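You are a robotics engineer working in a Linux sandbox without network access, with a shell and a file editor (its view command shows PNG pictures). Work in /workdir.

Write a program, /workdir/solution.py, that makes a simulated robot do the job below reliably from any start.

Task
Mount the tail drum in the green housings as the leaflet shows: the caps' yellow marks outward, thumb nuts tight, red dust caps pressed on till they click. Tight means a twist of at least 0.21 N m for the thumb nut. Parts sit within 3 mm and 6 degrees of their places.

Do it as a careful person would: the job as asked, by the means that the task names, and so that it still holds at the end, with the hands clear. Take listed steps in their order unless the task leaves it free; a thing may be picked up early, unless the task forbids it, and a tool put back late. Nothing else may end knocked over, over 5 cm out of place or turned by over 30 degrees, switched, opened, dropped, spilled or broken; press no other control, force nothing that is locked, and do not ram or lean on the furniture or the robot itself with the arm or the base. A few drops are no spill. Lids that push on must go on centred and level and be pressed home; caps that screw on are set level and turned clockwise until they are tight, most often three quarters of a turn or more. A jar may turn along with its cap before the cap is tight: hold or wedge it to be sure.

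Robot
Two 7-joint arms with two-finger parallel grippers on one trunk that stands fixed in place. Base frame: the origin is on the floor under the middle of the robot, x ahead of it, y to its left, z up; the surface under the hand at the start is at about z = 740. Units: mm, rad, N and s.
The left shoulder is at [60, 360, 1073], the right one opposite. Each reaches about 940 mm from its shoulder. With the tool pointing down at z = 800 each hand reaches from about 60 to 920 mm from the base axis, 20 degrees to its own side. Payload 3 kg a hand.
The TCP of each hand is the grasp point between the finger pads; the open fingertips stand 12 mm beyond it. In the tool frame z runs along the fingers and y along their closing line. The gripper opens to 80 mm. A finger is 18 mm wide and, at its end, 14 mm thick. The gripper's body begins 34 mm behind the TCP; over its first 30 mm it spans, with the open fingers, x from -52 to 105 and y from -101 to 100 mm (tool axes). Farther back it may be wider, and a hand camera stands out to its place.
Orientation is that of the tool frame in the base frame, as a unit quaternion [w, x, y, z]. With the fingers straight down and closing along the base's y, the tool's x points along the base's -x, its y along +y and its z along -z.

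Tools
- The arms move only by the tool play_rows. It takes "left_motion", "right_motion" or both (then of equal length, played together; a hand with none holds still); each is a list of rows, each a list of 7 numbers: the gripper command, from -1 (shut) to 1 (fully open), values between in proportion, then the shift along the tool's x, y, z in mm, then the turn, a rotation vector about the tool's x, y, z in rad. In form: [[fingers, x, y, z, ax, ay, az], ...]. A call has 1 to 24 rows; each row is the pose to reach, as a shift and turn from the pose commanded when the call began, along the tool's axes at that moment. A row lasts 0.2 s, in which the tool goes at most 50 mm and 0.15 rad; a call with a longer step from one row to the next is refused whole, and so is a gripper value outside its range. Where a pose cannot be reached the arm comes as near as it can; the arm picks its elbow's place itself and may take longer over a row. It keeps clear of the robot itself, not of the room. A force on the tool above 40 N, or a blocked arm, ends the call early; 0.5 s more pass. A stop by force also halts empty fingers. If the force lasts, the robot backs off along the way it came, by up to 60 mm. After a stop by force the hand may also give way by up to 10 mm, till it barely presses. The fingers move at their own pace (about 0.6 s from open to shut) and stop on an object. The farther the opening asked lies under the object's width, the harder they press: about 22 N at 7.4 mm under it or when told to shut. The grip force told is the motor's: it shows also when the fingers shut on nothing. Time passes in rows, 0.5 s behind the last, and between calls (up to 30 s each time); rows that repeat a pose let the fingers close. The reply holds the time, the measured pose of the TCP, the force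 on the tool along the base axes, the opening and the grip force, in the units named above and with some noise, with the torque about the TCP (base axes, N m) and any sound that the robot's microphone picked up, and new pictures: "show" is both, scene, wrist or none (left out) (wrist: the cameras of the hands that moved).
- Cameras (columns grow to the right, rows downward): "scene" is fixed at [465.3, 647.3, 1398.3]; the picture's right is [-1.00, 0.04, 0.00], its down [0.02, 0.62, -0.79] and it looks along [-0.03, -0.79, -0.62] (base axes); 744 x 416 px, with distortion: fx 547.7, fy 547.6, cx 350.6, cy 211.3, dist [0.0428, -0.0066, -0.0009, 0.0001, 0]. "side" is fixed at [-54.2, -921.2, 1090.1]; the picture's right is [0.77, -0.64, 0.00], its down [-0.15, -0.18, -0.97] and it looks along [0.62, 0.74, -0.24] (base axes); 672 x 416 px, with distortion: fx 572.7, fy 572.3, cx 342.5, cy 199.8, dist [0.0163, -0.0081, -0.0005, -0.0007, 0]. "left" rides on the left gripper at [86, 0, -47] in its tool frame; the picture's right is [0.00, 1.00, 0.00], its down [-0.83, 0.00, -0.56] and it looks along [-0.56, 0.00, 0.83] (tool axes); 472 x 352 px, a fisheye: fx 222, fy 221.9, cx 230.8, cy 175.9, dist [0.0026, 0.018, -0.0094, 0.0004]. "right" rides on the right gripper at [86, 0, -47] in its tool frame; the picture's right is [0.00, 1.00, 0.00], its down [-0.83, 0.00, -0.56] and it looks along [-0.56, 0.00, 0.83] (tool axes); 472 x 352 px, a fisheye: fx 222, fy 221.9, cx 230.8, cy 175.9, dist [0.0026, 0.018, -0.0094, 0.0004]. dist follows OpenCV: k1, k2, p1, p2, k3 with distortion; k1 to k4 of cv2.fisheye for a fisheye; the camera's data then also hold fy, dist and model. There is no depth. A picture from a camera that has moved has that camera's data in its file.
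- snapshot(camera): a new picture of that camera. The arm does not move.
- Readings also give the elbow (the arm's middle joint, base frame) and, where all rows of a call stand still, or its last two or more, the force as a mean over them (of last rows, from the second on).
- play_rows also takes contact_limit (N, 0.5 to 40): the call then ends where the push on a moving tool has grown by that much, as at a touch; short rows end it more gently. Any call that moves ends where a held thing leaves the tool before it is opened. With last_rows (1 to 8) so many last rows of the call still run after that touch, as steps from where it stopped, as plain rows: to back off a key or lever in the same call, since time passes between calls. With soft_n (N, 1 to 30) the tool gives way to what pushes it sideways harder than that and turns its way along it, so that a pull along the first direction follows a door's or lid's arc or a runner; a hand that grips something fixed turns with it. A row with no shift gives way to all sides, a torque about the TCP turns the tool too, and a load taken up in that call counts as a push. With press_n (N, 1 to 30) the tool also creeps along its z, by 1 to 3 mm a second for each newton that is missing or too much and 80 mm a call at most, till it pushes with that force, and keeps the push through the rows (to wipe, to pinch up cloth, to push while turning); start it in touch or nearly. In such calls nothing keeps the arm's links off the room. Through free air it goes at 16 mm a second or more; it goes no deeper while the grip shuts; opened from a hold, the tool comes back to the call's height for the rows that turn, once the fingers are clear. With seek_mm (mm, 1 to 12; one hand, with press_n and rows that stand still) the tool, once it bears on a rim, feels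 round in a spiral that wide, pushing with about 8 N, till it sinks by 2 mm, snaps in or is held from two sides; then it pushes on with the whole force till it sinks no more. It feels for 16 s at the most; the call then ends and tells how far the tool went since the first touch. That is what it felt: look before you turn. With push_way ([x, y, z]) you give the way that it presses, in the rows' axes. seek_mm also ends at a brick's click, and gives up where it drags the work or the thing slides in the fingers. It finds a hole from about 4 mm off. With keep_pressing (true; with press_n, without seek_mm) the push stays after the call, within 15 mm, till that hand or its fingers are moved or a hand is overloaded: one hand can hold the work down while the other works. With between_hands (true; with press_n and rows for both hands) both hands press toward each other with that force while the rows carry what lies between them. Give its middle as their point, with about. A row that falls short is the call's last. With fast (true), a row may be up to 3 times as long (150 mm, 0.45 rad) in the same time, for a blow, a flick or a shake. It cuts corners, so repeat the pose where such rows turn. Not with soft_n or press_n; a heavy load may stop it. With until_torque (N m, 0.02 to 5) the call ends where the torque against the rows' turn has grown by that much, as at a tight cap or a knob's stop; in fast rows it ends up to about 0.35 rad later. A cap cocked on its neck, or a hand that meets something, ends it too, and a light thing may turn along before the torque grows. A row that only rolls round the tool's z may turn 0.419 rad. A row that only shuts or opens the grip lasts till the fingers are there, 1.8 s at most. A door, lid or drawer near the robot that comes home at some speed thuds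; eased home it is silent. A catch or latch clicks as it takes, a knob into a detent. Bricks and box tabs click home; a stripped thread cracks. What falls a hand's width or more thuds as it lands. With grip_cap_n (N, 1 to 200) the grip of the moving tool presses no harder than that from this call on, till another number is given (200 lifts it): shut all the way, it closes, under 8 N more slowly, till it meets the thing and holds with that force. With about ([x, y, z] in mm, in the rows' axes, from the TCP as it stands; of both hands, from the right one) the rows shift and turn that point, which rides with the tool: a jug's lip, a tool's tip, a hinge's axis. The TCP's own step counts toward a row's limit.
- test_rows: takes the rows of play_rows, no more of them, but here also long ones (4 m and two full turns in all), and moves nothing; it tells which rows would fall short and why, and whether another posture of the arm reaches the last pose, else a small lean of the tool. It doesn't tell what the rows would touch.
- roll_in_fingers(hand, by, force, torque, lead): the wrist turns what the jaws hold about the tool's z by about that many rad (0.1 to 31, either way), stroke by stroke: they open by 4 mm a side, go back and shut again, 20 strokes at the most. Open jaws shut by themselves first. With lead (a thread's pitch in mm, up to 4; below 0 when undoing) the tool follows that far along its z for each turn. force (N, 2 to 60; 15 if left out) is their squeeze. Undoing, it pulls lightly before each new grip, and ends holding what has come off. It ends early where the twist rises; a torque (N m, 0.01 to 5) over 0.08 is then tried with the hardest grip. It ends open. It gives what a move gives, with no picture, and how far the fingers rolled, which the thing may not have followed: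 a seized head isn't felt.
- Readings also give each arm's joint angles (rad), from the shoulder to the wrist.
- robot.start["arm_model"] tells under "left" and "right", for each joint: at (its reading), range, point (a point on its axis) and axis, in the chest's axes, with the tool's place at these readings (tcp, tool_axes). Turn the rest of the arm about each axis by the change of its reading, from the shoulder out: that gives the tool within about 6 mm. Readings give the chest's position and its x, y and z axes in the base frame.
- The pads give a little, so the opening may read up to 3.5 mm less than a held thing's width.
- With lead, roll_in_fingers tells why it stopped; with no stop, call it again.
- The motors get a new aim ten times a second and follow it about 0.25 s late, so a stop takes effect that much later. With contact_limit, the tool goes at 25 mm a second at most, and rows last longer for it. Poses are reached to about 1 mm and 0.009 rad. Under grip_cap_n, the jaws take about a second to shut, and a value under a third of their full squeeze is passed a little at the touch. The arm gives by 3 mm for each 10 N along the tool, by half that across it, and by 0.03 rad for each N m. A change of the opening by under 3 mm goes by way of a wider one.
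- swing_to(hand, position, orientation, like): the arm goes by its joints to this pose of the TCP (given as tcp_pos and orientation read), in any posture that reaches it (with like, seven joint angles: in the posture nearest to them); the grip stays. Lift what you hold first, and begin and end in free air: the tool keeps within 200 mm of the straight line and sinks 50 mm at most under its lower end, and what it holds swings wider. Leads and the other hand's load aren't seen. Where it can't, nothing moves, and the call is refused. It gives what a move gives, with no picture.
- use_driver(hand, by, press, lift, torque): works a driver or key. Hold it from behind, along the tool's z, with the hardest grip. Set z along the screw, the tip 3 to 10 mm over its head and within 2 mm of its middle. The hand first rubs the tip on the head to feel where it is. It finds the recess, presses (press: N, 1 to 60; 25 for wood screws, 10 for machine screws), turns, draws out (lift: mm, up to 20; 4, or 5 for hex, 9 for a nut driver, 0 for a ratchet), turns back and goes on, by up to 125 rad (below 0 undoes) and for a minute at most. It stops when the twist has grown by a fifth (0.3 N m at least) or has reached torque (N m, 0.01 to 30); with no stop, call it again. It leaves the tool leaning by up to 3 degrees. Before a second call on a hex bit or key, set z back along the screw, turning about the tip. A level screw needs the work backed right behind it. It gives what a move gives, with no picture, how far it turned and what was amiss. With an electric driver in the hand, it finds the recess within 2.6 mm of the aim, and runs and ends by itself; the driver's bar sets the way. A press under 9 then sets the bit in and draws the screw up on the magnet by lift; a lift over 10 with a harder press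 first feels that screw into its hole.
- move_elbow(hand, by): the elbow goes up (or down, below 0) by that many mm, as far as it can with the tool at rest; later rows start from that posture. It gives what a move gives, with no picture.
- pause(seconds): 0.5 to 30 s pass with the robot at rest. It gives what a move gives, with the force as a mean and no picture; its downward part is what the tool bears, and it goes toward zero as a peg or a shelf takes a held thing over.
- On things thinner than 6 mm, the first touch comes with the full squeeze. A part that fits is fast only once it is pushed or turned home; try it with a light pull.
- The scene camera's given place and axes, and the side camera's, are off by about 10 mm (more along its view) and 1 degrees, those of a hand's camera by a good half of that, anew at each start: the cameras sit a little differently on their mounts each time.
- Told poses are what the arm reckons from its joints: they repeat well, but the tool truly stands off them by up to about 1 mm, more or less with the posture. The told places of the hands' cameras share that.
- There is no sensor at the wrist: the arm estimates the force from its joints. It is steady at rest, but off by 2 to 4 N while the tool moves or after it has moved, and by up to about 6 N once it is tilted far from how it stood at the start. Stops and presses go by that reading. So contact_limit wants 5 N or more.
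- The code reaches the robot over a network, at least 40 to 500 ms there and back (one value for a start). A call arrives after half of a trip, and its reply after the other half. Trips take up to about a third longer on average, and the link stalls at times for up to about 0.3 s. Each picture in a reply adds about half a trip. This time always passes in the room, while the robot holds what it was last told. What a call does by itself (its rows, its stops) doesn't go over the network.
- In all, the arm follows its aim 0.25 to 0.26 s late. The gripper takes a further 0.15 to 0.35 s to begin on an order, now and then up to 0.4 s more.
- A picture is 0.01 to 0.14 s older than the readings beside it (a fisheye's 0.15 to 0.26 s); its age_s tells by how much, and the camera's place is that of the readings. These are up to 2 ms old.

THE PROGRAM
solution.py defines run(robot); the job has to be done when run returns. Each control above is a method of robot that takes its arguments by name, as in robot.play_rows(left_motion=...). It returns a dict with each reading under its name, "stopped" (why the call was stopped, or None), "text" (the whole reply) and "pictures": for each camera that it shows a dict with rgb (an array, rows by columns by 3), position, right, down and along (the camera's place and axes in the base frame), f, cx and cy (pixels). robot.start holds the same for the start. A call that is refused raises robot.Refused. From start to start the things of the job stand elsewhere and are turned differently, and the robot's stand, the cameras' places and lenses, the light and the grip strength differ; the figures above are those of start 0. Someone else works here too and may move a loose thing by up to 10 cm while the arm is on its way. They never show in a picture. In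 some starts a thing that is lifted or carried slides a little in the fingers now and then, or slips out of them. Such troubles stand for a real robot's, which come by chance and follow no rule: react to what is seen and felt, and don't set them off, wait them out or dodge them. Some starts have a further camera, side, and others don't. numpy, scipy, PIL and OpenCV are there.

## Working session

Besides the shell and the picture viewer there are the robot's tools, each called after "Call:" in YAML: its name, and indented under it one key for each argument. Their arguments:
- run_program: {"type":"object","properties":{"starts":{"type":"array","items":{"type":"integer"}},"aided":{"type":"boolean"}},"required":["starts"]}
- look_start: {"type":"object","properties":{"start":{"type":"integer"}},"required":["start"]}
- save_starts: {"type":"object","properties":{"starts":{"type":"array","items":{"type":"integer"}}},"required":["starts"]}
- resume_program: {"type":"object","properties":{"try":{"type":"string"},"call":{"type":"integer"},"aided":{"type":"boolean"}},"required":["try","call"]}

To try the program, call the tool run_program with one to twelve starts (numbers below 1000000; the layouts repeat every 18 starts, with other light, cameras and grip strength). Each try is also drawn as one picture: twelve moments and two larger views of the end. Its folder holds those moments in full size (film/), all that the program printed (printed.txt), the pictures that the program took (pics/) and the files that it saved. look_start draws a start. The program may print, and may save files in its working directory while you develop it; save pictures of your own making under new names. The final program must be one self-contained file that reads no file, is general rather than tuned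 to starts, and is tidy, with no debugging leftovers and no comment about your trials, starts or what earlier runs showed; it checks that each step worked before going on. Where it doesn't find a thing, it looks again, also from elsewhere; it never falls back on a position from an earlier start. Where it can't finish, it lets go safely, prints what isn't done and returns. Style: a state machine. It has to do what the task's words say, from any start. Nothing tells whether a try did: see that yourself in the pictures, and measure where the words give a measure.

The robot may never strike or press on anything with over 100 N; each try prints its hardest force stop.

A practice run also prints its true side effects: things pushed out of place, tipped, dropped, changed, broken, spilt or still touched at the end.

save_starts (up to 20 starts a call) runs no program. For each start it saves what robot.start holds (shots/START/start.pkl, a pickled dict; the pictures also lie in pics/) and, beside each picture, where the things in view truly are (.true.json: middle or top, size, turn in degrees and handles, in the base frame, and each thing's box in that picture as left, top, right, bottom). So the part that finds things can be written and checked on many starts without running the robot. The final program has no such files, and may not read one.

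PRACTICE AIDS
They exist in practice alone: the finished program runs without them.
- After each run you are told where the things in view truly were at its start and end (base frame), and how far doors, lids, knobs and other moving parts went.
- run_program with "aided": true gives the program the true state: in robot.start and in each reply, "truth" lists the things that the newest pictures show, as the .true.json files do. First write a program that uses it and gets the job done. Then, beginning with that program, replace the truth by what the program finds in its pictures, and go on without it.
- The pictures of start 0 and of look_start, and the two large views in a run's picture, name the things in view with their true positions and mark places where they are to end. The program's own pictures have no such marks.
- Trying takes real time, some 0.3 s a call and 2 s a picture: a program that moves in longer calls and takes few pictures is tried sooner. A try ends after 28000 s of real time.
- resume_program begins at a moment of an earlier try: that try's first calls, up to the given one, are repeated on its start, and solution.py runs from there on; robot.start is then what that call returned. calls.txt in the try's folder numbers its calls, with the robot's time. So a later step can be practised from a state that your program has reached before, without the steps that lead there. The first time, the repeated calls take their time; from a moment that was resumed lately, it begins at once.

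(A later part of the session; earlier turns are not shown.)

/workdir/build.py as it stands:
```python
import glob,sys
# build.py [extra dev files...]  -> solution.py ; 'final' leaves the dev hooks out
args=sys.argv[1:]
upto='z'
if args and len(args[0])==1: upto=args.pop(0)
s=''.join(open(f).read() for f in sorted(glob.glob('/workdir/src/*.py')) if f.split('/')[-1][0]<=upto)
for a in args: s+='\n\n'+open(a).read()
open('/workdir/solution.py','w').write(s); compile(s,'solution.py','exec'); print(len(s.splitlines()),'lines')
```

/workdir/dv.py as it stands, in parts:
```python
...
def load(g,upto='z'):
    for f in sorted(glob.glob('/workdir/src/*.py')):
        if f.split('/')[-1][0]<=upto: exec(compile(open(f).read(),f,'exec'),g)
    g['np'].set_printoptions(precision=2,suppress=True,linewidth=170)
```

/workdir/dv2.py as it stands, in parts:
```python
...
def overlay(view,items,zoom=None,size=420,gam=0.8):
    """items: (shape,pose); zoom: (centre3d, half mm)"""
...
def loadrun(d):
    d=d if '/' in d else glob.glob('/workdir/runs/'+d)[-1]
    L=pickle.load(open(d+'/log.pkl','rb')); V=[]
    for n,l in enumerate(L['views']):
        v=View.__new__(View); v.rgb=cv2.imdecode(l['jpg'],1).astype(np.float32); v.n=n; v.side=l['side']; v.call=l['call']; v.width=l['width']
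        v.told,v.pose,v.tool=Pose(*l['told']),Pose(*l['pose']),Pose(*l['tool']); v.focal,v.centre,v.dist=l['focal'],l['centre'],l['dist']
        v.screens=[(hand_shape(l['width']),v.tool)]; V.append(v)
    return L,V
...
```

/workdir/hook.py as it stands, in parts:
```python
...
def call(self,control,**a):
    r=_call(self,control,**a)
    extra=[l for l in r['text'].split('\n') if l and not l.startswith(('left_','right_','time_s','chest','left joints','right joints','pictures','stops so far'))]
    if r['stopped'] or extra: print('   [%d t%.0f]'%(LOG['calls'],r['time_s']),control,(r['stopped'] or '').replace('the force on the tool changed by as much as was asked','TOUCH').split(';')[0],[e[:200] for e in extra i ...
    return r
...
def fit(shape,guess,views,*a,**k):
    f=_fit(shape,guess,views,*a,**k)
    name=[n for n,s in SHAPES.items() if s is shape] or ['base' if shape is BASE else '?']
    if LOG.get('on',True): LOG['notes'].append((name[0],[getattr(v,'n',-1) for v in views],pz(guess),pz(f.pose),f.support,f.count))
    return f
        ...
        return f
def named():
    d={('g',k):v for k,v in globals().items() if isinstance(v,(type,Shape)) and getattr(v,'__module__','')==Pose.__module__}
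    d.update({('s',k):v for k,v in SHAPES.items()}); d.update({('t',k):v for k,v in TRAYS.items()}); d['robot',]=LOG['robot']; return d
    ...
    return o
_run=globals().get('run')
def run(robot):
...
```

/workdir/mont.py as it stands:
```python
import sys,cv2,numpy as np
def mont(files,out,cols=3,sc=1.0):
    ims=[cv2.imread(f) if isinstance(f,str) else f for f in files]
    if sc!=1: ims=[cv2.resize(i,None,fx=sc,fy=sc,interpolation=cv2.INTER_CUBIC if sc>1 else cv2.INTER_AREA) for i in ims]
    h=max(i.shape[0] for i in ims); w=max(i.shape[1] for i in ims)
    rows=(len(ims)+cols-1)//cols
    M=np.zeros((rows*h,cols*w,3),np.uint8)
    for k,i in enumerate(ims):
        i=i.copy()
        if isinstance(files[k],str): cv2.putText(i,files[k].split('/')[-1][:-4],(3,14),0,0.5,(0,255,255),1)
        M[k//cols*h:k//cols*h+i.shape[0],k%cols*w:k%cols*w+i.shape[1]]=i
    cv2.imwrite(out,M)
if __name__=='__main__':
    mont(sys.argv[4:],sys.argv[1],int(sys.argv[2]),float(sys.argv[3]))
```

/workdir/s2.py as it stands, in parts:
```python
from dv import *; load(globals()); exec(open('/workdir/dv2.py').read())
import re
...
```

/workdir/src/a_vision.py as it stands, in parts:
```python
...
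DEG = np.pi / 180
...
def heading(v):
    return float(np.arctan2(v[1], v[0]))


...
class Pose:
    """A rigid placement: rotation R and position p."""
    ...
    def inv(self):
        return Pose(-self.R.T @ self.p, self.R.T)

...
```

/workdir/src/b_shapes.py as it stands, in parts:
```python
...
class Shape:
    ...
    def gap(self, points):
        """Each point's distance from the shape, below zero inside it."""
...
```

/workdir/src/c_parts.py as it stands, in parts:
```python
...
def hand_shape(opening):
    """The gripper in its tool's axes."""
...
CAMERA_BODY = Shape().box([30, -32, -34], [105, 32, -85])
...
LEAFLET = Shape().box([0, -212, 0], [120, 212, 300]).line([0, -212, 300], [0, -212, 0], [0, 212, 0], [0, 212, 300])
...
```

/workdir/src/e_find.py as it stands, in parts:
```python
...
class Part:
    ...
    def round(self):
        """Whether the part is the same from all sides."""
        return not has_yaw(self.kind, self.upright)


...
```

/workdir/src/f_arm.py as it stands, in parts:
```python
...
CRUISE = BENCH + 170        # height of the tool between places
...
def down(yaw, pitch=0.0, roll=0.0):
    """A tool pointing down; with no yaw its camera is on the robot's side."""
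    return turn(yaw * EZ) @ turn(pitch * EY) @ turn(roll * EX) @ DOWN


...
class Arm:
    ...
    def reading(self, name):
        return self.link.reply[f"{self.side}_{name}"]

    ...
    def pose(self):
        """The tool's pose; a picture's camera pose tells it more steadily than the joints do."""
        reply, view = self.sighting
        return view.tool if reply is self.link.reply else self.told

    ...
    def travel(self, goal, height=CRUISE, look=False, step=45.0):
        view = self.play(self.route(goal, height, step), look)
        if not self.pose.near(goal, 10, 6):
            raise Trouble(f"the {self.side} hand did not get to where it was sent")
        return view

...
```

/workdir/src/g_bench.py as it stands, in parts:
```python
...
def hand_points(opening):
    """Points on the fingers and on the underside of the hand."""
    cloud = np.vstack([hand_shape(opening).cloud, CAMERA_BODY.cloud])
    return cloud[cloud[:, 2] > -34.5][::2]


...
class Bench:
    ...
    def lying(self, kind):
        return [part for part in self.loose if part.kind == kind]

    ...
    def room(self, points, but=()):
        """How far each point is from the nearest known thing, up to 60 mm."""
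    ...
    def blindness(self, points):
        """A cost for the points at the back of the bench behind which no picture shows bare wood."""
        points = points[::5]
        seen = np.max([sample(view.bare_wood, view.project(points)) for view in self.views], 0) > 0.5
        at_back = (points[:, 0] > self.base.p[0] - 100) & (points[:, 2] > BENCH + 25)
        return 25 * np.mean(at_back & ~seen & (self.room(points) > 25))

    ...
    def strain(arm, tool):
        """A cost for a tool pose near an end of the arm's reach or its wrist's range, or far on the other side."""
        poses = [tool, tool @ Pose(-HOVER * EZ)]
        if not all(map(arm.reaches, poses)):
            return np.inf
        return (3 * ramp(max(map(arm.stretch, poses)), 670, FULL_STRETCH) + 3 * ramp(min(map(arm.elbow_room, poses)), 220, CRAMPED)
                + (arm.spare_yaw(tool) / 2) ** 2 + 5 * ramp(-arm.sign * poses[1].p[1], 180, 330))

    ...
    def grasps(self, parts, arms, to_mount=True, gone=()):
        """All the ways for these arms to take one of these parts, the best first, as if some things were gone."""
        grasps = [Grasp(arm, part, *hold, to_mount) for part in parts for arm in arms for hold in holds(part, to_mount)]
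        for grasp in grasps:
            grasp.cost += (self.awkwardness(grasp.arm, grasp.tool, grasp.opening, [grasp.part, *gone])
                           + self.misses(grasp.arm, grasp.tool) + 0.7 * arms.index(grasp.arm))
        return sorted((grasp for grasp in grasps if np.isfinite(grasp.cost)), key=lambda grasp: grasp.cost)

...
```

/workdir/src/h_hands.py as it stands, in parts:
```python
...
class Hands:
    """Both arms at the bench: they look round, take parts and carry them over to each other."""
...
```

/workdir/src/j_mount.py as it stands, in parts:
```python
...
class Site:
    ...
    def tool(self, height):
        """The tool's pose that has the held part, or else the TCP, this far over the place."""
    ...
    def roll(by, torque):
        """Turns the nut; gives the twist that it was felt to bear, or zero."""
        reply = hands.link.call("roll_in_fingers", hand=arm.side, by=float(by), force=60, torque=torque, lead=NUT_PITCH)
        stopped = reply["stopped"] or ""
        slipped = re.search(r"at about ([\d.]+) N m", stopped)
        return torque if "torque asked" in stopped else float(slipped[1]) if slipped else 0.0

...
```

View /workdir/runs/024_start3/film.png

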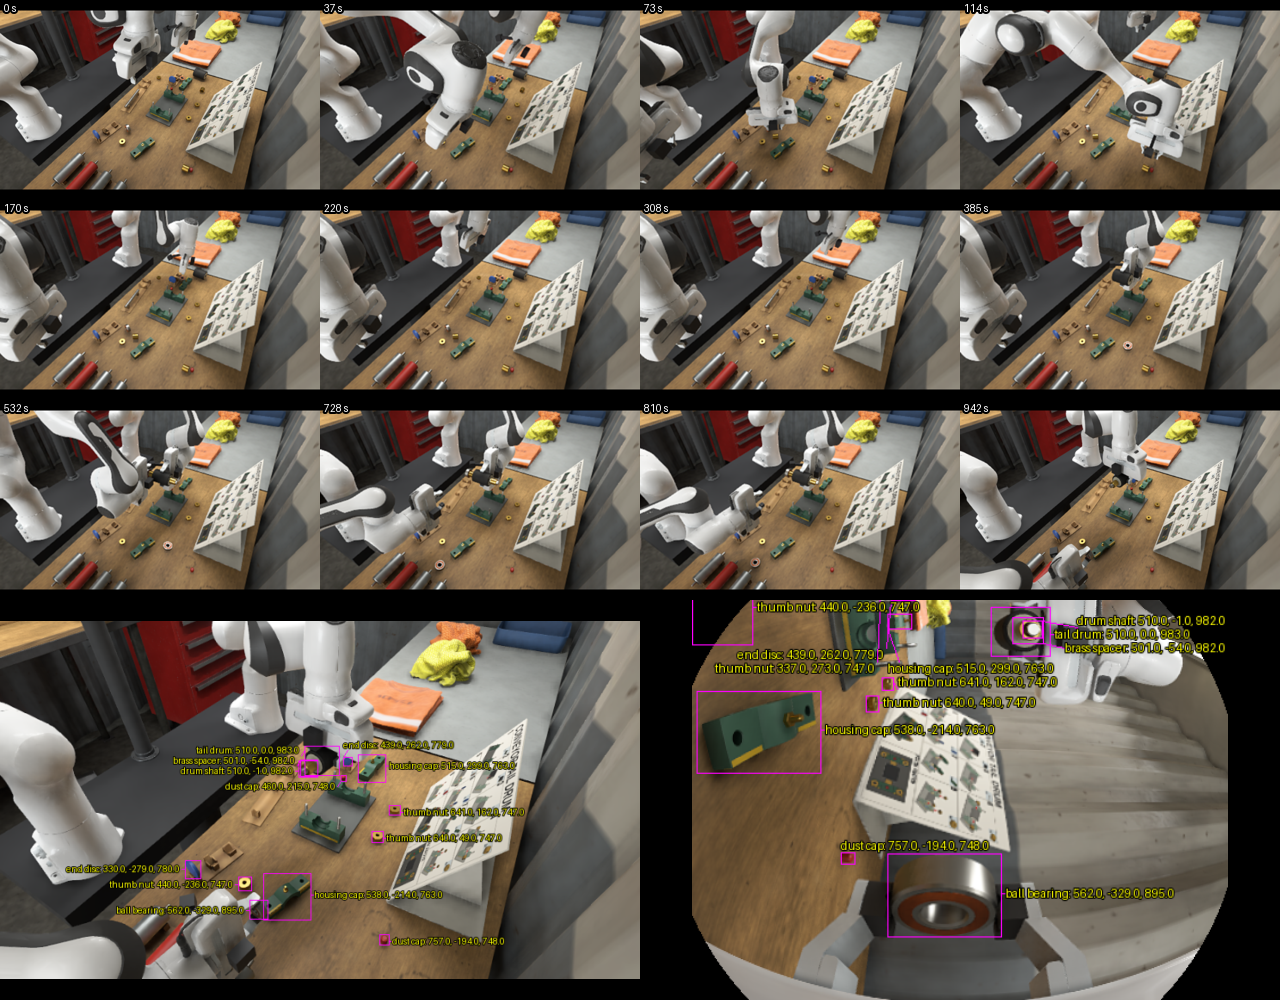

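```bash
cd /workdir; sed -n '150,214p' src/e_find.py; cat dv2.py | head -50; python - <<'E'
import json,glob,numpy as np
for i in range(18):
    T={}
    for f in glob.glob(f'/workdir/shots/{i}/pics/*.true.json'):
        t=json.load(open(f)); things=t if isinstance(t,list) else t.get('things',t)
        for x in things:
            if 'centre' in x: T[(x['name'],tuple(np.round(x['centre'][:2])))]=x
    P=np.array([k[1] for k in T]); print(i,len(P),P.min(0),P.max(0),end=' | ')
E
```

```text
    contrast, wood = colour_match(kind, [result.pose], views)
    return Part(kind, result.pose, float(np.sqrt(max(contrast[0], 0) * ramp(wood[0], 0, 0.6)) * result.support))


def find_parts(kind, views, centre, half, ignore=lambda spot: False):
    """Parts of one kind in a rectangle of the bench, the likeliest first."""
    grid, found = floor_grid(centre, half), []
    for rest in RESTS[kind]:
        trials = []
        for spot, yaw in [peak for peak in footprint_peaks(kind, rest, grid, views) if not ignore(peak[0])][:24]:
            near = best_views(views, spot + EZ * rest[0])
            if near:
                trials.append((*slide_onto(kind, rest, spot, yaw, near), yaw, near))
        for pose, colour, yaw, near in sorted(trials, key=lambda trial: -trial[1])[:2 * COUNTS[kind] + 4]:
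            if colour > 0.1:
                guesses = [pose]
                if kind in ("spacer", "bearing") and not rest[1]:
                    guesses += [slide_onto(kind, rest, pose.p, yaw + k * 36 * DEG, near)[0] for k in range(1, 5)]
                found += [appraise(kind, guess, near) for guess in guesses]
    return distinct(found)


def distinct(parts):
    """The parts without the poorer of any two that would fill the same room."""
    kept = []
    for part in sorted(parts, key=lambda part: -part.merit):
        points = part.pose(part.shape.core)
        if not any(np.mean(other.shape.gap(other.pose.inv(points)) < 3) > 0.2 for other in kept):
            kept.append(part)
    return kept


def best_pattern(views, grid, yaws, pattern):
    """The score and pose at which a pattern best matches the plan view; pattern(x, y) gives tints with their areas."""
    window, best = floor_grid((0, 0), (261, 261)), (0, None)
    plans = plan_view(views, grid, [tint for tint, _ in pattern(0, 0)])
    for yaw in yaws:
        x, y, _ = np.moveaxis(window @ turn(yaw * EZ), -1, 0)
        score = np.prod([cv2.filter2D(plan, -1, area.astype(np.float32) / area.sum())
                         for plan, (_, area) in zip(plans, pattern(x, np.abs(y)))], 0)
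        if score.max() > best[0]:
            best = score.max(), Pose(grid.reshape(-1, 3)[score.argmax()], turn(yaw * EZ))
    return best


def find_base(views):
    """The base plate with its two housings, its y toward the robot's left."""
    score, place = best_pattern(views, floor_grid((550, 0), (400, 500)) + EZ * (AXIS_HEIGHT - 8), np.arange(-88, 90, 4) * DEG,
                                lambda x, y: [("green", (abs(x) < 58) & (abs(y - HOUSING_Y) < 16)), ("grey", (abs(x) < 45) & (y < 35))])
    if score < 0.3:
        return None
    near = best_views(views, place.p, 6)
    return fit(BASE, place.shifted(8 * EZ), near, [6, 6, 0.5, 0.2, 0.2, 4], reaches=(8, 6, 4, 3, 2, 1.5))


def find_leaflet(views, base):
    """The pose of the leaflet that stands behind the base, or None."""
    def foot(x, y):
        return [("grey", (abs(x - 18) < 15) & (y < 205)), ("wood", (abs(x + 18) < 15) & (y < 205)),
                ("wood", (abs(x - 12) < 12) & (abs(y - 238) < 14))]
    score, place = best_pattern(views, floor_grid(base.p[:2] + [200, 0], (160, 400)), np.arange(-30, 31, 2) * DEG, foot)
    if score < 0.15:
        return None
    return fit(LEAFLET, place @ Pose(R=turn(LEAFLET_LEAN * EY)), views, [8, 12, 0.3, 0.1, 0.5, 2], place.R,
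               reaches=(8, 6, 4, 3, 2)).pose
from mont import mont
def R_of(q): return Rotation.from_quat([q[1],q[2],q[3],q[0]]).as_matrix()
def overlay(view,items,zoom=None,size=420,gam=0.8):
    """items: (shape,pose); zoom: (centre3d, half mm)"""
    im=(255*(view.rgb/255)**gam).astype(np.uint8)[:,:,::-1]
    if zoom is not None:
        c=view.project(zoom[0]); h=zoom[1]*222/norm(np.array(zoom[0])-view.pose.p); s=size/(2*h); o=c-h; W=H=size
    else: s=size/352; o=np.zeros(2); W,H=int(472*s),size
    im=cv2.warpAffine(im,np.array([[s,0,-o[0]*s],[0,s,-o[1]*s]]),(W,H),flags=cv2.INTER_CUBIC)
    for k,(sh,po) in enumerate(items):
        P,_=shown_edges(sh,po,view)
        for q in (view.project(P)-o)*s: cv2.circle(im,(int(q[0]*8),int(q[1]*8)),7,[(255,255,0),(255,0,255),(0,255,0),(0,0,255)][k%4],-1,cv2.LINE_AA,3)
    return im
def views0():
    sys.path.insert(0,'/workdir')
    V,_=pickle.load(open('/workdir/v/views0.pkl','rb')); out=[]
    for v in V:
        w=View(v.pic); w.pose=Pose(v.p,v.R); out.append(w)
    return out
def shapefit(make,p0,guess,views,spread,axes=np.eye(3),step=0.2,rounds=4):
    """fit shape parameters together with the pose (dev)"""
    p=np.array(p0,float); pose=guess
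    for r in range(rounds):
        pose=fit(make(*p),pose if r else guess,views,spread,axes).pose
        sh=make(*p); J=[];O=[];T=[]
        from scipy.spatial import cKDTree
        for v in views:
            P,Tn=shown_edges(sh,pose,v)
            if len(P)<8: continue
            n,o,s=seek_edges(v,P,Tn,2.5); px=v.project(P); cols=[]
            for k in range(len(p)):
                q=p.copy(); q[k]+=0.02; P2,_=shown_edges(make(*q),pose,v)
                d,i=cKDTree(P2).query(P); cols.append(np.where(d<0.1,((v.project(P2[i])-px)*n).sum(1)/0.02,0))
            pull=np.stack([((v.project(P+0.1*e)-px)*n).sum(1) for e in np.eye(3)],1)*10
            J.append(np.hstack([np.array(cols).T,pull@axes,np.cross(P-pose.p,pull)@axes*DEG])); O.append(o); T.append(np.tanh(s/.06)**2)
        J=np.vstack(J);O=np.concatenate(O);T=np.concatenate(T); x=np.zeros(J.shape[1])
        pr=np.diag(np.concatenate([np.full(len(p),.3),10/np.array(spread,float)**2]))
        for _ in range(5):
            w=T/(1+((O-J@x)/.8)**2)**2; x=np.linalg.solve(J.T*w@J+pr,J.T*w@O)
        p+=x[:len(p)]
    f=fit(make(*p),pose,views,spread,axes)
    return p,f
def loadrun(d):
    d=d if '/' in d else glob.glob('/workdir/runs/'+d)[-1]
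    L=pickle.load(open(d+'/log.pkl','rb')); V=[]
    for n,l in enumerate(L['views']):
        v=View.__new__(View); v.rgb=cv2.imdecode(l['jpg'],1).astype(np.float32); v.n=n; v.side=l['side']; v.call=l['call']; v.width=l['width']
        v.told,v.pose,v.tool=Pose(*l['told']),Pose(*l['pose']),Pose(*l['tool']); v.focal,v.centre,v.dist=l['focal'],l['centre'],l['dist']
        v.screens=[(hand_shape(l['width']),v.tool)]; V.append(v)
    return L,V
0 16 [ 320. -478.] [700. 193.] | 1 16 [ 473. -437.] [828. 349.] | 2 16 [ 362. -327.] [741. 426.] | 3 16 [ 319. -279.] [754. 420.] | 4 16 [ 334. -391.] [738. 289.] | 5 16 [ 347. -386.] [690. 377.] | 6 16 [ 270. -269.] [638. 449.] | 7 16 [ 336. -475.] [675. 273.] | 8 16 [ 342. -397.] [687. 290.] | 9 16 [ 327. -438.] [674. 343.] | 10 16 [ 328. -366.] [675. 360.] | 11 16 [ 285. -482.] [627. 232.] | 12 16 [ 264. -403.] [650. 341.] | 13 16 [ 390. -352.] [782. 381.] | 14 16 [ 272. -454.] [611. 303.] | 15 16 [ 283. -297.] [622. 467.] | 16 16 [ 343. -345.] [721. 376.] | 17 16 [ 424. -343.] [843. 382.] | 
```

```bash
cd /workdir; cat > exp7.py <<'E'
def main(robot):
    H=Hands(robot); L=H.link
    def pj(tag,a): print(tag,a.side,np.round(a.reading('joint angles'),2),'elbow',np.round(a.reading('elbow')),'tcp',a.pose.p.round(0),'t%.1f'%L.reply['time_s'])
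    def tryc(control,**k):
        try: L.call(control,**k)
        except Trouble as t: print('REFUSED',t)
    for a in H.arms:
        print(a.side,'range',[j.get('range') for j in robot.start['arm_model'][a.side]['joints']] if isinstance(robot.start['arm_model'][a.side],dict) and 'joints' in robot.start['arm_model'][a.side] else str(robot.start['arm_model'][a.side])[:300])
    like={a:list(a.reading('joint angles')) for a in H.arms}
    for a in H.arms: a.travel(a.home); pj('home',a)
    a=H.arms[0]
    work=Pose([560,60,CRUISE+40],down(0))
    tryc('move_elbow',hand=a.side,by=300); pj('up',a)
    tryc('move_elbow',hand=a.side,by=300); pj('up again',a)
    a.travel(work); pj('work',a)
    tryc('move_elbow',hand=a.side,by=300); pj('up',a)
    tryc('move_elbow',hand=a.side,by=-60); pj('down60',a)
    tryc('move_elbow',hand=a.side,by=300); pj('up',a)
    for k in range(3):
        for p in (Pose([380,-100,CRUISE+40],down(-1.0)),Pose([350,380,CRUISE+40],down(0.8)),Pose([680,300,CRUISE+60],down(0.3)),work):
            try: a.travel(p)
            except Trouble as t: print(t)
            pj('loop%d'%k,a)
    tryc('move_elbow',hand=a.side,by=300); pj('up',a)
    tryc('move_elbow',hand=a.side,by=-100); pj('down100',a)
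    try: a.travel(a.home)
    except Trouble as t: print(t)
    pj('home',a)
    tryc('move_elbow',hand=a.side,by=300); pj('up',a)
    q=np.roll(Rotation.from_matrix(a.home.R).as_quat(),1)
    tryc('swing_to',hand=a.side,position=a.home.p.tolist(),orientation=q.tolist(),like=[0,-0.5,0,2.6,0,1.0,0]); pj('swing',a)
    a.travel(work); pj('work',a)
    tryc('move_elbow',hand=a.side,by=-60); pj('down60',a)
    q=np.roll(Rotation.from_matrix(work.R).as_quat(),1)
    tryc('swing_to',hand=a.side,position=work.p.tolist(),orientation=q.tolist(),like=[0,-0.5,0,2.6,0,1.0,0]); pj('swing',a)
    tryc('swing_to',hand=a.side,position=work.p.tolist(),orientation=q.tolist(),like=[0,-0.5,0,2.6,0,1.0,0]); pj('swing same',a)
    a.travel(a.home); pj('home',a)
E
python build.py hook.py exp7.py
```

```text
2176 lines
```

Call:
run_program:
  starts: [0]
  aided: true

```text
start 0: the program ran to its end; ended at 81 s after 30 calls; force stops 0; side effects: none; picture: runs/025_start0/film.png
truly, at the start (base frame, mm): tail drum middle [415.0, -58.0, 786.0], turned -93.0 degrees; drum shaft middle [408.0, -218.0, 768.0], turned -93.0 degrees; brass spacer middle [476.0, 193.0, 753.0], turned -19.0 degrees; ball bearing middle [320.0, -119.0, 760.0], turned 147.0 degrees; end disc middle [396.0, 107.0, 780.0], turned -85.0 degrees; housing cap middle [602.0, 172.0, 763.0], turned 97.0 degrees; brass spacer middle [603.0, -478.0, 753.0], turned 124.0 degrees; ball bearing middle [497.0, -475.0, 760.0], turned -78.0 degrees; end disc middle [383.0, -445.0, 780.0], turned -77.0 degrees; housing cap middle [700.0, -442.0, 763.0], turned 166.0 degrees; dust cap middle [326.0, 173.0, 748.0], turned 107.0 degrees; thumb nut middle [426.0, 36.0, 747.0], turned -176.0 degrees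; thumb nut middle [588.0, 34.0, 747.0], turned -27.0 degrees; dust cap middle [669.0, -208.0, 748.0], turned -77.0 degrees; thumb nut middle [556.0, -302.0, 747.0], turned -168.0 degrees; thumb nut middle [490.0, -380.0, 747.0], turned 74.0 degrees
truly, at the end (base frame, mm): tail drum middle [415.0, -58.0, 786.0], turned -93.0 degrees; drum shaft middle [408.0, -218.0, 768.0], turned -93.0 degrees; brass spacer middle [476.0, 193.0, 753.0], turned -19.0 degrees; ball bearing middle [320.0, -119.0, 760.0], turned 147.0 degrees; end disc middle [396.0, 107.0, 780.0], turned -85.0 degrees; housing cap middle [602.0, 172.0, 763.0], turned 97.0 degrees; brass spacer middle [603.0, -478.0, 753.0], turned 124.0 degrees; ball bearing middle [497.0, -475.0, 760.0], turned -78.0 degrees; end disc middle [383.0, -445.0, 780.0], turned -77.0 degrees; housing cap middle [700.0, -442.0, 763.0], turned 166.0 degrees; dust cap middle [326.0, 173.0, 748.0], turned 107.0 degrees; thumb nut middle [426.0, 36.0, 747.0], turned -176.0 degrees; thumb nut middle [588.0, 34.0, 747.0], turned -27.0 degrees; dust cap middle [669.0, -208.0, 748.0], turned -77.0 degrees; thumb nut middle [556.0, -302.0, 747.0], turned -168.0 degrees; thumb nut middle [490.0, -380.0, 747.0], turned 74.0 degrees
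```

```bash
cd /workdir; grep -v '^ *$' runs/025_start0/printed.txt | cut -c1-330; cat td.py | head -30; cat dv.py
```

```text
left range {'at': [0.53058, 0.34662, 0.13823, 1.5516, -0.04957, 1.24686, 0.67701], 'range': [[-2.86234, 2.86234], [-1.72788, 1.72788], [-2.86234, 2.86234], [0.10472, 3.03687], [-2.86234, 2.86234], [-0.57596, 3.12414], [-3.64774, 2.07694]], 'point': [[60.0, 360.0, 0.0], [60.0, 360.0, 0.0], [152.6, 305.7, 297.2]
right range {'at': [-0.06912, -0.49131, 0.01449, 2.66302, 0.00698, 0.96866, -0.06039], 'range': [[-2.86234, 2.86234], [-1.72788, 1.72788], [-2.86234, 2.86234], [0.10472, 3.03687], [-2.86234, 2.86234], [-0.57596, 3.12414], [-3.64774, 2.07694]], 'point': [[60.0, -360.0, 0.0], [60.0, -360.0, 0.0], [-88.7, -349.7, 
home left [ 0.08 -0.65 -0.37  2.81 -0.27  0.96 -0.42] elbow [ -66.  400. 1372.] tcp [ 380.  450. 1009.] t3.1
home right [-0.11 -0.62 -0.18  2.82 -0.13  0.94 -0.52] elbow [ -59. -362. 1377.] tcp [ 379. -450. 1010.] t4.6
   [3 t6] move_elbow  ['left hand out of reach, approached as far as the arm can: row 1']
up left [-0.06 -0.62 -0.22  2.82 -0.16  0.94 -0.5 ] elbow [ -60.  372. 1377.] tcp [ 381.  450. 1010.] t5.9
   [4 t7] move_elbow  ['left hand out of reach, approached as far as the arm can: row 1']
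up again left [-0.06 -0.62 -0.23  2.82 -0.16  0.94 -0.5 ] elbow [ -60.  372. 1377.] tcp [ 381.  450. 1010.] t7.0
work left [ 0.31  0.26  0.24  2.07 -0.08  0.83  0.6 ] elbow [ 205.  293. 1358.] tcp [560.  60. 950.] t9.9
   [6 t11] move_elbow  ['left hand out of reach, approached as far as the arm can: row 1']
up left [ 0.31  0.26  0.24  2.07 -0.08  0.82  0.6 ] elbow [ 205.  293. 1358.] tcp [560.  60. 950.] t11.0
down60 left [-0.6   0.69  1.26  2.02 -0.78  1.04  1.05] elbow [ 286.  419. 1302.] tcp [561.  61. 950.] t13.2
   [8 t15] move_elbow  ['left hand out of reach, approached as far as the arm can: row 1']
up left [ 0.15  0.27  0.41  2.07 -0.14  0.83  0.64] elbow [ 211.  305. 1357.] tcp [560.  60. 950.] t15.4
loop0 left [ 0.32  0.24  0.66  2.15 -0.21  0.81  0.11] elbow [ 176.  269. 1364.] tcp [ 380. -101.  951.] t18.0
loop0 left [-0.26 -0.64  0.24  3.01  0.21  0.78  0.58] elbow [ -57.  309. 1374.] tcp [351. 380. 948.] t22.2
loop0 left [-0.21  0.35  0.33  1.89 -0.14  0.92  0.49] elbow [ 242.  371. 1344.] tcp [680. 300. 970.] t24.8
loop0 left [ 0.02  0.29  0.54  2.07 -0.2   0.84  0.68] elbow [ 218.  315. 1355.] tcp [559.  61. 949.] t27.7
loop1 left [ 0.19  0.27  0.8   2.15 -0.27  0.82  0.15] elbow [ 186.  276. 1362.] tcp [ 379. -100.  950.] t30.3
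loop1 left [-0.37 -0.68  0.38  3.01  0.34  0.8   0.49] elbow [ -58.  281. 1367.] tcp [349. 381. 948.] t33.7
loop1 left [-0.36  0.37  0.5   1.89 -0.22  0.93  0.55] elbow [ 244.  387. 1342.] tcp [680. 299. 971.] t36.9
loop1 left [-0.12  0.32  0.68  2.07 -0.26  0.84  0.71] elbow [ 224.  327. 1353.] tcp [560.  61. 950.] t39.6
loop2 left [ 0.04  0.33  0.96  2.14 -0.38  0.84  0.23] elbow [ 206.  287. 1356.] tcp [ 380. -101.  949.] t42.2
loop2 left [-0.49 -0.71  0.53  3.    0.46  0.83  0.41] elbow [ -54.  252. 1359.] tcp [350. 379. 949.] t46.5
loop2 left [-0.56  0.43  0.72  1.89 -0.34  0.96  0.62] elbow [ 248.  413. 1335.] tcp [680. 299. 969.] t49.0
loop2 left [-0.28  0.37  0.86  2.06 -0.38  0.87  0.8 ] elbow [ 236.  345. 1348.] tcp [560.  60. 951.] t51.1
   [21 t52] move_elbow  ['left hand out of reach, approached as far as the arm can: row 1']
up left [-0.17  0.33  0.74  2.07 -0.3   0.85  0.74] elbow [ 227.  332. 1352.] tcp [559.  60. 951.] t52.4
down100 left [-0.67  0.91  1.41  2.   -0.98  1.19  1.16] elbow [ 312.  455. 1257.] tcp [560.  60. 950.] t54.5
home left [-2.2   1.36  2.05  2.72 -1.05  1.56  0.22] elbow [ -57.  647. 1176.] tcp [ 380.  451. 1010.] t57.4
   [24 t59] move_elbow  ['left hand out of reach, approached as far as the arm can: row 1']
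up left [-2.83  0.72  2.53  2.8  -0.46  1.02 -0.26] elbow [ -76.  454. 1355.] tcp [ 380.  451. 1010.] t59.4
swing left [ 0.02 -0.63 -0.3   2.81 -0.22  0.95 -0.45] elbow [ -62.  387. 1375.] tcp [ 381.  450. 1010.] t65.8
work left [ 0.38  0.25  0.16  2.08 -0.06  0.82  0.57] elbow [ 201.  289. 1359.] tcp [560.  61. 950.] t69.4
down60 left [-0.61  0.68  1.27  2.03 -0.78  1.03  1.04] elbow [ 284.  420. 1303.] tcp [560.  62. 950.] t71.9
swing left [ 0.56  0.25 -0.02  2.07  0.    0.82  0.55] elbow [ 195.  278. 1359.] tcp [560.  60. 950.] t75.7
swing same left [ 0.56  0.25 -0.02  2.07  0.    0.82  0.55] elbow [ 195.  278. 1359.] tcp [560.  60. 950.] t76.8
home left [ 0.13 -0.64 -0.42  2.8  -0.3   0.97 -0.39] elbow [ -64.  411. 1371.] tcp [ 382.  450. 1009.] t80.3
from dv import *; load(globals()); exec(open('dv2.py').read())
ims=[]
for i in eval(sys.argv[1]):
    V,T=dataset(i); t=time.time()
    b=find_base(V); out=[]
    ign=lambda s:(np.abs(b.pose.inv(s)[:2])<[70,115]).all()
    P=distinct([p for k in COUNTS for p in find_parts(k,V,(b.pose.p[0]-70,b.pose.p[1]),(300,480),ign)])
    for k in COUNTS:
        tr=[p for kk,p in T if kk==k]; good=[];bad=[]
        for p in P:
            if p.kind==k:
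                q=min(tr,key=lambda q:norm(q.p-p.pose.p)); e=norm(q.p-p.pose.p)
                a=np.degrees(np.arccos(min(1,abs(q.R[:,0]@p.pose.R[:,0] if k=='cap' else q.axis@p.pose.axis))))
                if k=='cap' and q.R[:,1]@p.pose.R[:,1]<0: a=180-a
                (good if e<7 else bad).append((p.merit,e,a))
        def im(pose,txt):
            v=(best_views(V,pose.p) or V)[0]; m=overlay(v,[(SHAPES[k],pose)],(pose.p,95 if k in('shaft','cap') else 45),200); cv2.putText(m,'%d %s %s'%(i,k,txt),(2,12),0,.42,(0,255,255)); ims.append(m)
        for q in tr:
            if not any(p.kind==k and norm(q.p-p.pose.p)<7 for p in P): im(q,'missed')
        for p in P:
            if p.kind==k and min(norm(q.p-p.pose.p) for q in tr)>7 and p.merit>0.8*(min(good)[0] if good else .3): im(p.pose,'false %.2f'%p.merit)
            elif p.kind==k and min(norm(q.p-p.pose.p) for q in tr)<7 and p.merit<.3: im(p.pose,'weak %.2f'%p.merit)
        out.append('%s %s%s/%s'%(k[:3],'' if len(good)==len(tr) else 'MISS ','%.2f'%min(good)[0] if good else '-','%.2f'%max(bad)[0] if bad else '-')+''.join(' !%.0fmm%.0fd'%g[1:] for g in good if g[1]>3.5 or g[2]>8))
    print(i,' | '.join(out),'%.0fs'%(time.time()-t))
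pickle.dump(ims,open(sys.argv[2],'wb'))
# dev helpers
import pickle,sys,time,glob
def load(g,upto='z'):
    for f in sorted(glob.glob('/workdir/src/*.py')):
        if f.split('/')[-1][0]<=upto: exec(compile(open(f).read(),f,'exec'),g)
    g['np'].set_printoptions(precision=2,suppress=True,linewidth=170)
```

```bash
cd /workdir; cat > lc.py <<'E'
# load a checkpoint offline: J=lc('024_start3',14)
from dv import *; load(globals()); exec(open('/workdir/dv2.py').read())
import sys as _s
_src=open('/workdir/hook.py').read()
exec(_src[_src.index('def named'):_src.index('_run=globals')])
class _R:
    start=pickle.load(open('/workdir/shots/0/start.pkl','rb')); Refused=Exception
LOG={'robot':_R()}
def lc(run,n):
    import types
    m=types.ModuleType('x')
    d=named(); d['reply',]=LOG['robot'].start
    class U(pickle.Unpickler):
        def persistent_load(s,k): return d[k]
        def find_class(s,mod,name): return globals()[name] if name in globals() and mod not in('numpy','builtins') and not mod.startswith('numpy') else super().find_class(mod,name)
    return U(open(f'/workdir/runs/{run}/ck_{n}.pkl','rb')).load()
E
python - <<'E'
exec(open('/workdir/lc.py').read())
for n in (14,63):
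    H,J,st=lc('024_start3',n); b=H.bench; print(b.leaflet and (b.leaflet.p,heading(b.leaflet.R[:,1])/DEG))
    p=[p for p in b.lying('spacer') if p.pose.p[0]>700]; b.failed=[]
    for g in b.grasps(p,[H.arms[1]])[:4]:
        pts=g.tool(hand_points(g.opening)); print('%.1f'%g.cost,'strain %.1f'%b.strain(g.arm,g.tool),'room %.1f'%b.room(pts,p).min(),'blind %.1f'%b.blindness(pts),g.tool.axis,g.tool.R[:,0])
E
```

```text
(array([700.25,  86.24, 740.22]), 90.98814861502164)
18.6 strain 1.3 room -9.9 blind 0.2 [-0.02  0.17 -0.98] [0.99 0.13 0.  ]
20.1 strain 0.2 room -12.6 blind 0.1 [-0.02  0.17 -0.98] [-0.99 -0.13  0.  ]
24.5 strain 1.3 room -16.3 blind 0.0 [ 0.  0. -1.] [0.99 0.13 0.  ]
25.8 strain 1.3 room -18.5 blind 0.0 [ 0.  0. -1.] [0.99 0.13 0.  ]
(array([714.3 , 103.85, 740.24]), 94.17675722582092)
1.5 strain 0.2 room 7.3 blind 0.0 [-0.01  0.17 -0.98] [-1.   -0.08  0.  ]
2.5 strain 1.2 room 10.7 blind 0.0 [-0.01  0.17 -0.98] [1.   0.08 0.  ]
5.5 strain 1.2 room 2.6 blind 0.0 [ 0.  0. -1.] [1.   0.08 0.  ]
7.2 strain 1.2 room -0.0 blind 0.0 [ 0.  0. -1.] [1.   0.08 0.  ]
```

```bash
cd /workdir; python - <<'E'
exec(open('/workdir/lc.py').read())
H,J,st=lc('024_start3',14); H2,_,_=lc('024_start3',63); b=H.bench
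V=sorted(b.views,key=lambda v:-v.pose.p[0])[:4]
print([v.pose.p for v in V])
for H_ in (H,H2):
    f=fit(LEAFLET,H_.bench.leaflet,b.views,[8,12,.3,.1,.5,2],reaches=(2,1.5)); print(f.support,f.count)
mont([overlay(v,[(LEAFLET,b.leaflet),(LEAFLET,H2.bench.leaflet)],size=500) for v in V],'v/a.png',2)
E
```

```text
[array([ 502.43,  417.73, 1065.99]), array([ 501.42,  189.17, 1066.93]), array([ 496.93,  -63.77, 1066.73]), array([ 495.93, -292.37, 1065.83])]
0.7683198896964358 1934
0.2546644566948743 1833
```

View /workdir/v/a.png

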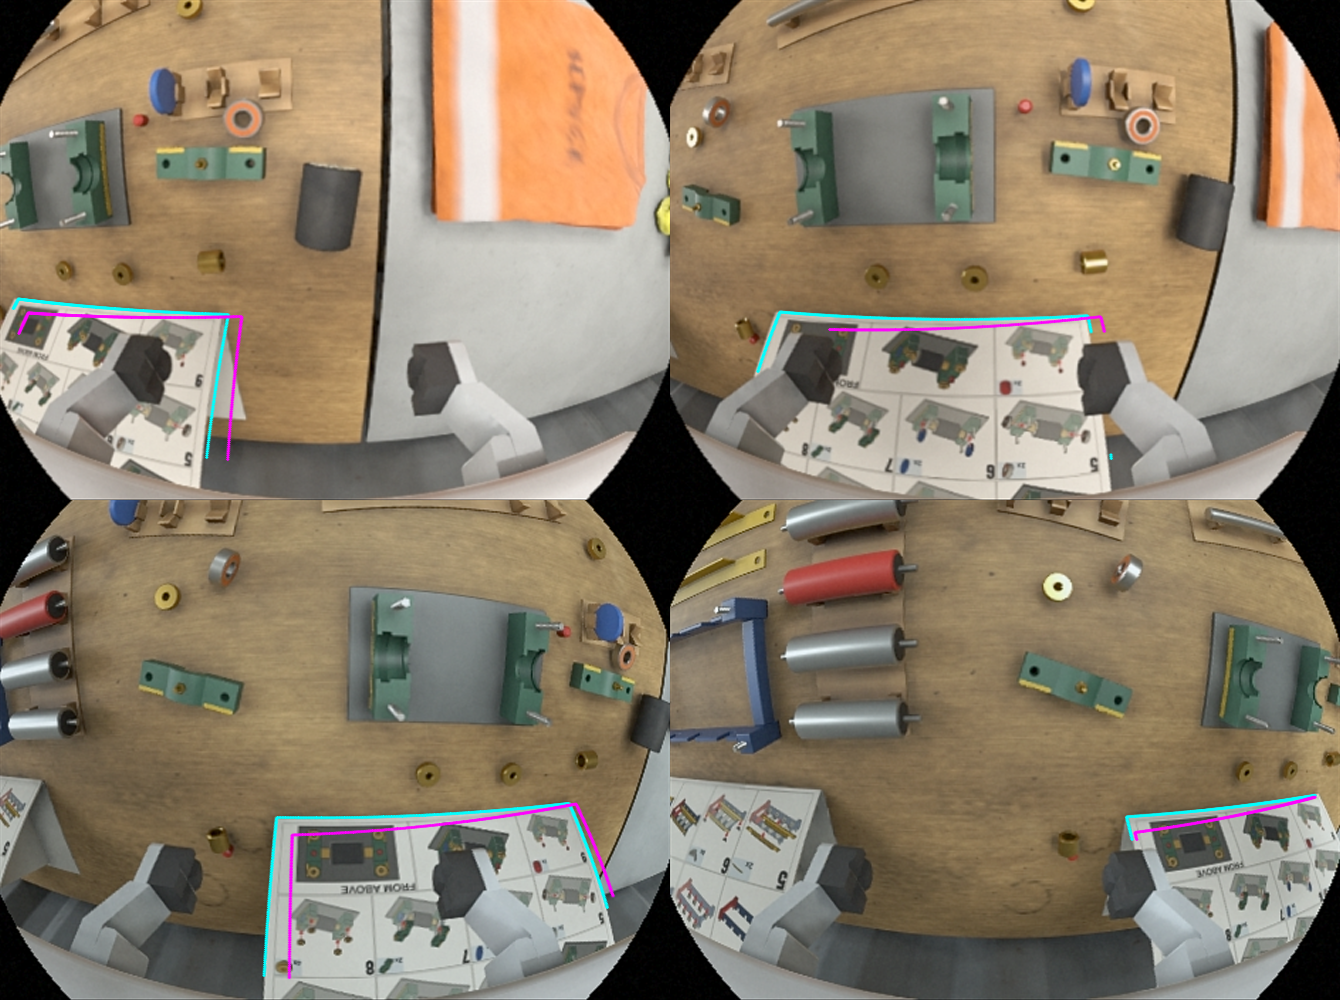

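```bash
cd /workdir; python - <<'E'
exec(open('/workdir/lc.py').read())
H,J,st=lc('024_start3',14); H2,_,_=lc('024_start3',63)
for H_ in (H,H2):
    f=fit(LEAFLET,H_.bench.leaflet,H2.bench.views[:8],[8,12,.3,.1,.5,2],reaches=(2,1.5)); print(f.support,f.count)
L,V=loadrun('024_start3')
for v in V[29:41]:
    s=[fit(LEAFLET,h.bench.leaflet,[v],[1,1,.3,.1,.5,.2],reaches=(2,1.5)).support for h in (H,H2)]
    g=lambda pts:LEAFLET.gap(H.bench.leaflet.inv(v.tool(pts))).min()
    print(v.n,np.round(s,2),'under %.0f'%g(hand_points(34.)),'body %.0f'%g(hand_shape(34.).cloud),'cam %.0f'%g(CAMERA_BODY.cloud),'axis',[int(g(np.array([[0,0,z]]))) for z in (-120,-160,-200,-250)])
E
```

```text
0.14337611515899487 2081
0.7301646435689275 2097
29 [0.64 0.3 ] under 22 body 22 cam 104 axis [104, 117, 132, 152]
30 [0.54 0.03] under 23 body 23 cam 105 axis [88, 98, 110, 128]
31 [0.58 0.37] under 46 body 46 cam 126 axis [133, 150, 167, 190]
32 [0.79 0.27] under 33 body 33 cam 114 axis [111, 126, 142, 164]
33 [0.75 0.14] under 3 body 1 cam 78 axis [80, 94, 110, 132]
34 [0.56 0.04] under 15 body 2 cam 84 axis [66, 75, 88, 108]
35 [0.64 0.41] under 64 body 64 cam 140 axis [157, 178, 198, 224]
36 [0.84 0.06] under 41 body 41 cam 117 axis [128, 148, 168, 193]
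37 [0.22 0.9 ] under -7 body -30 cam 50 axis [68, 87, 105, 128]
38 [0.08 0.  ] under 7 body -12 cam 64 axis [48, 61, 78, 101]
39 [0.3  0.88] under 62 body 62 cam 138 axis [156, 176, 197, 224]
40 [0.26 0.68] under 42 body 42 cam 118 axis [129, 149, 169, 195]
```

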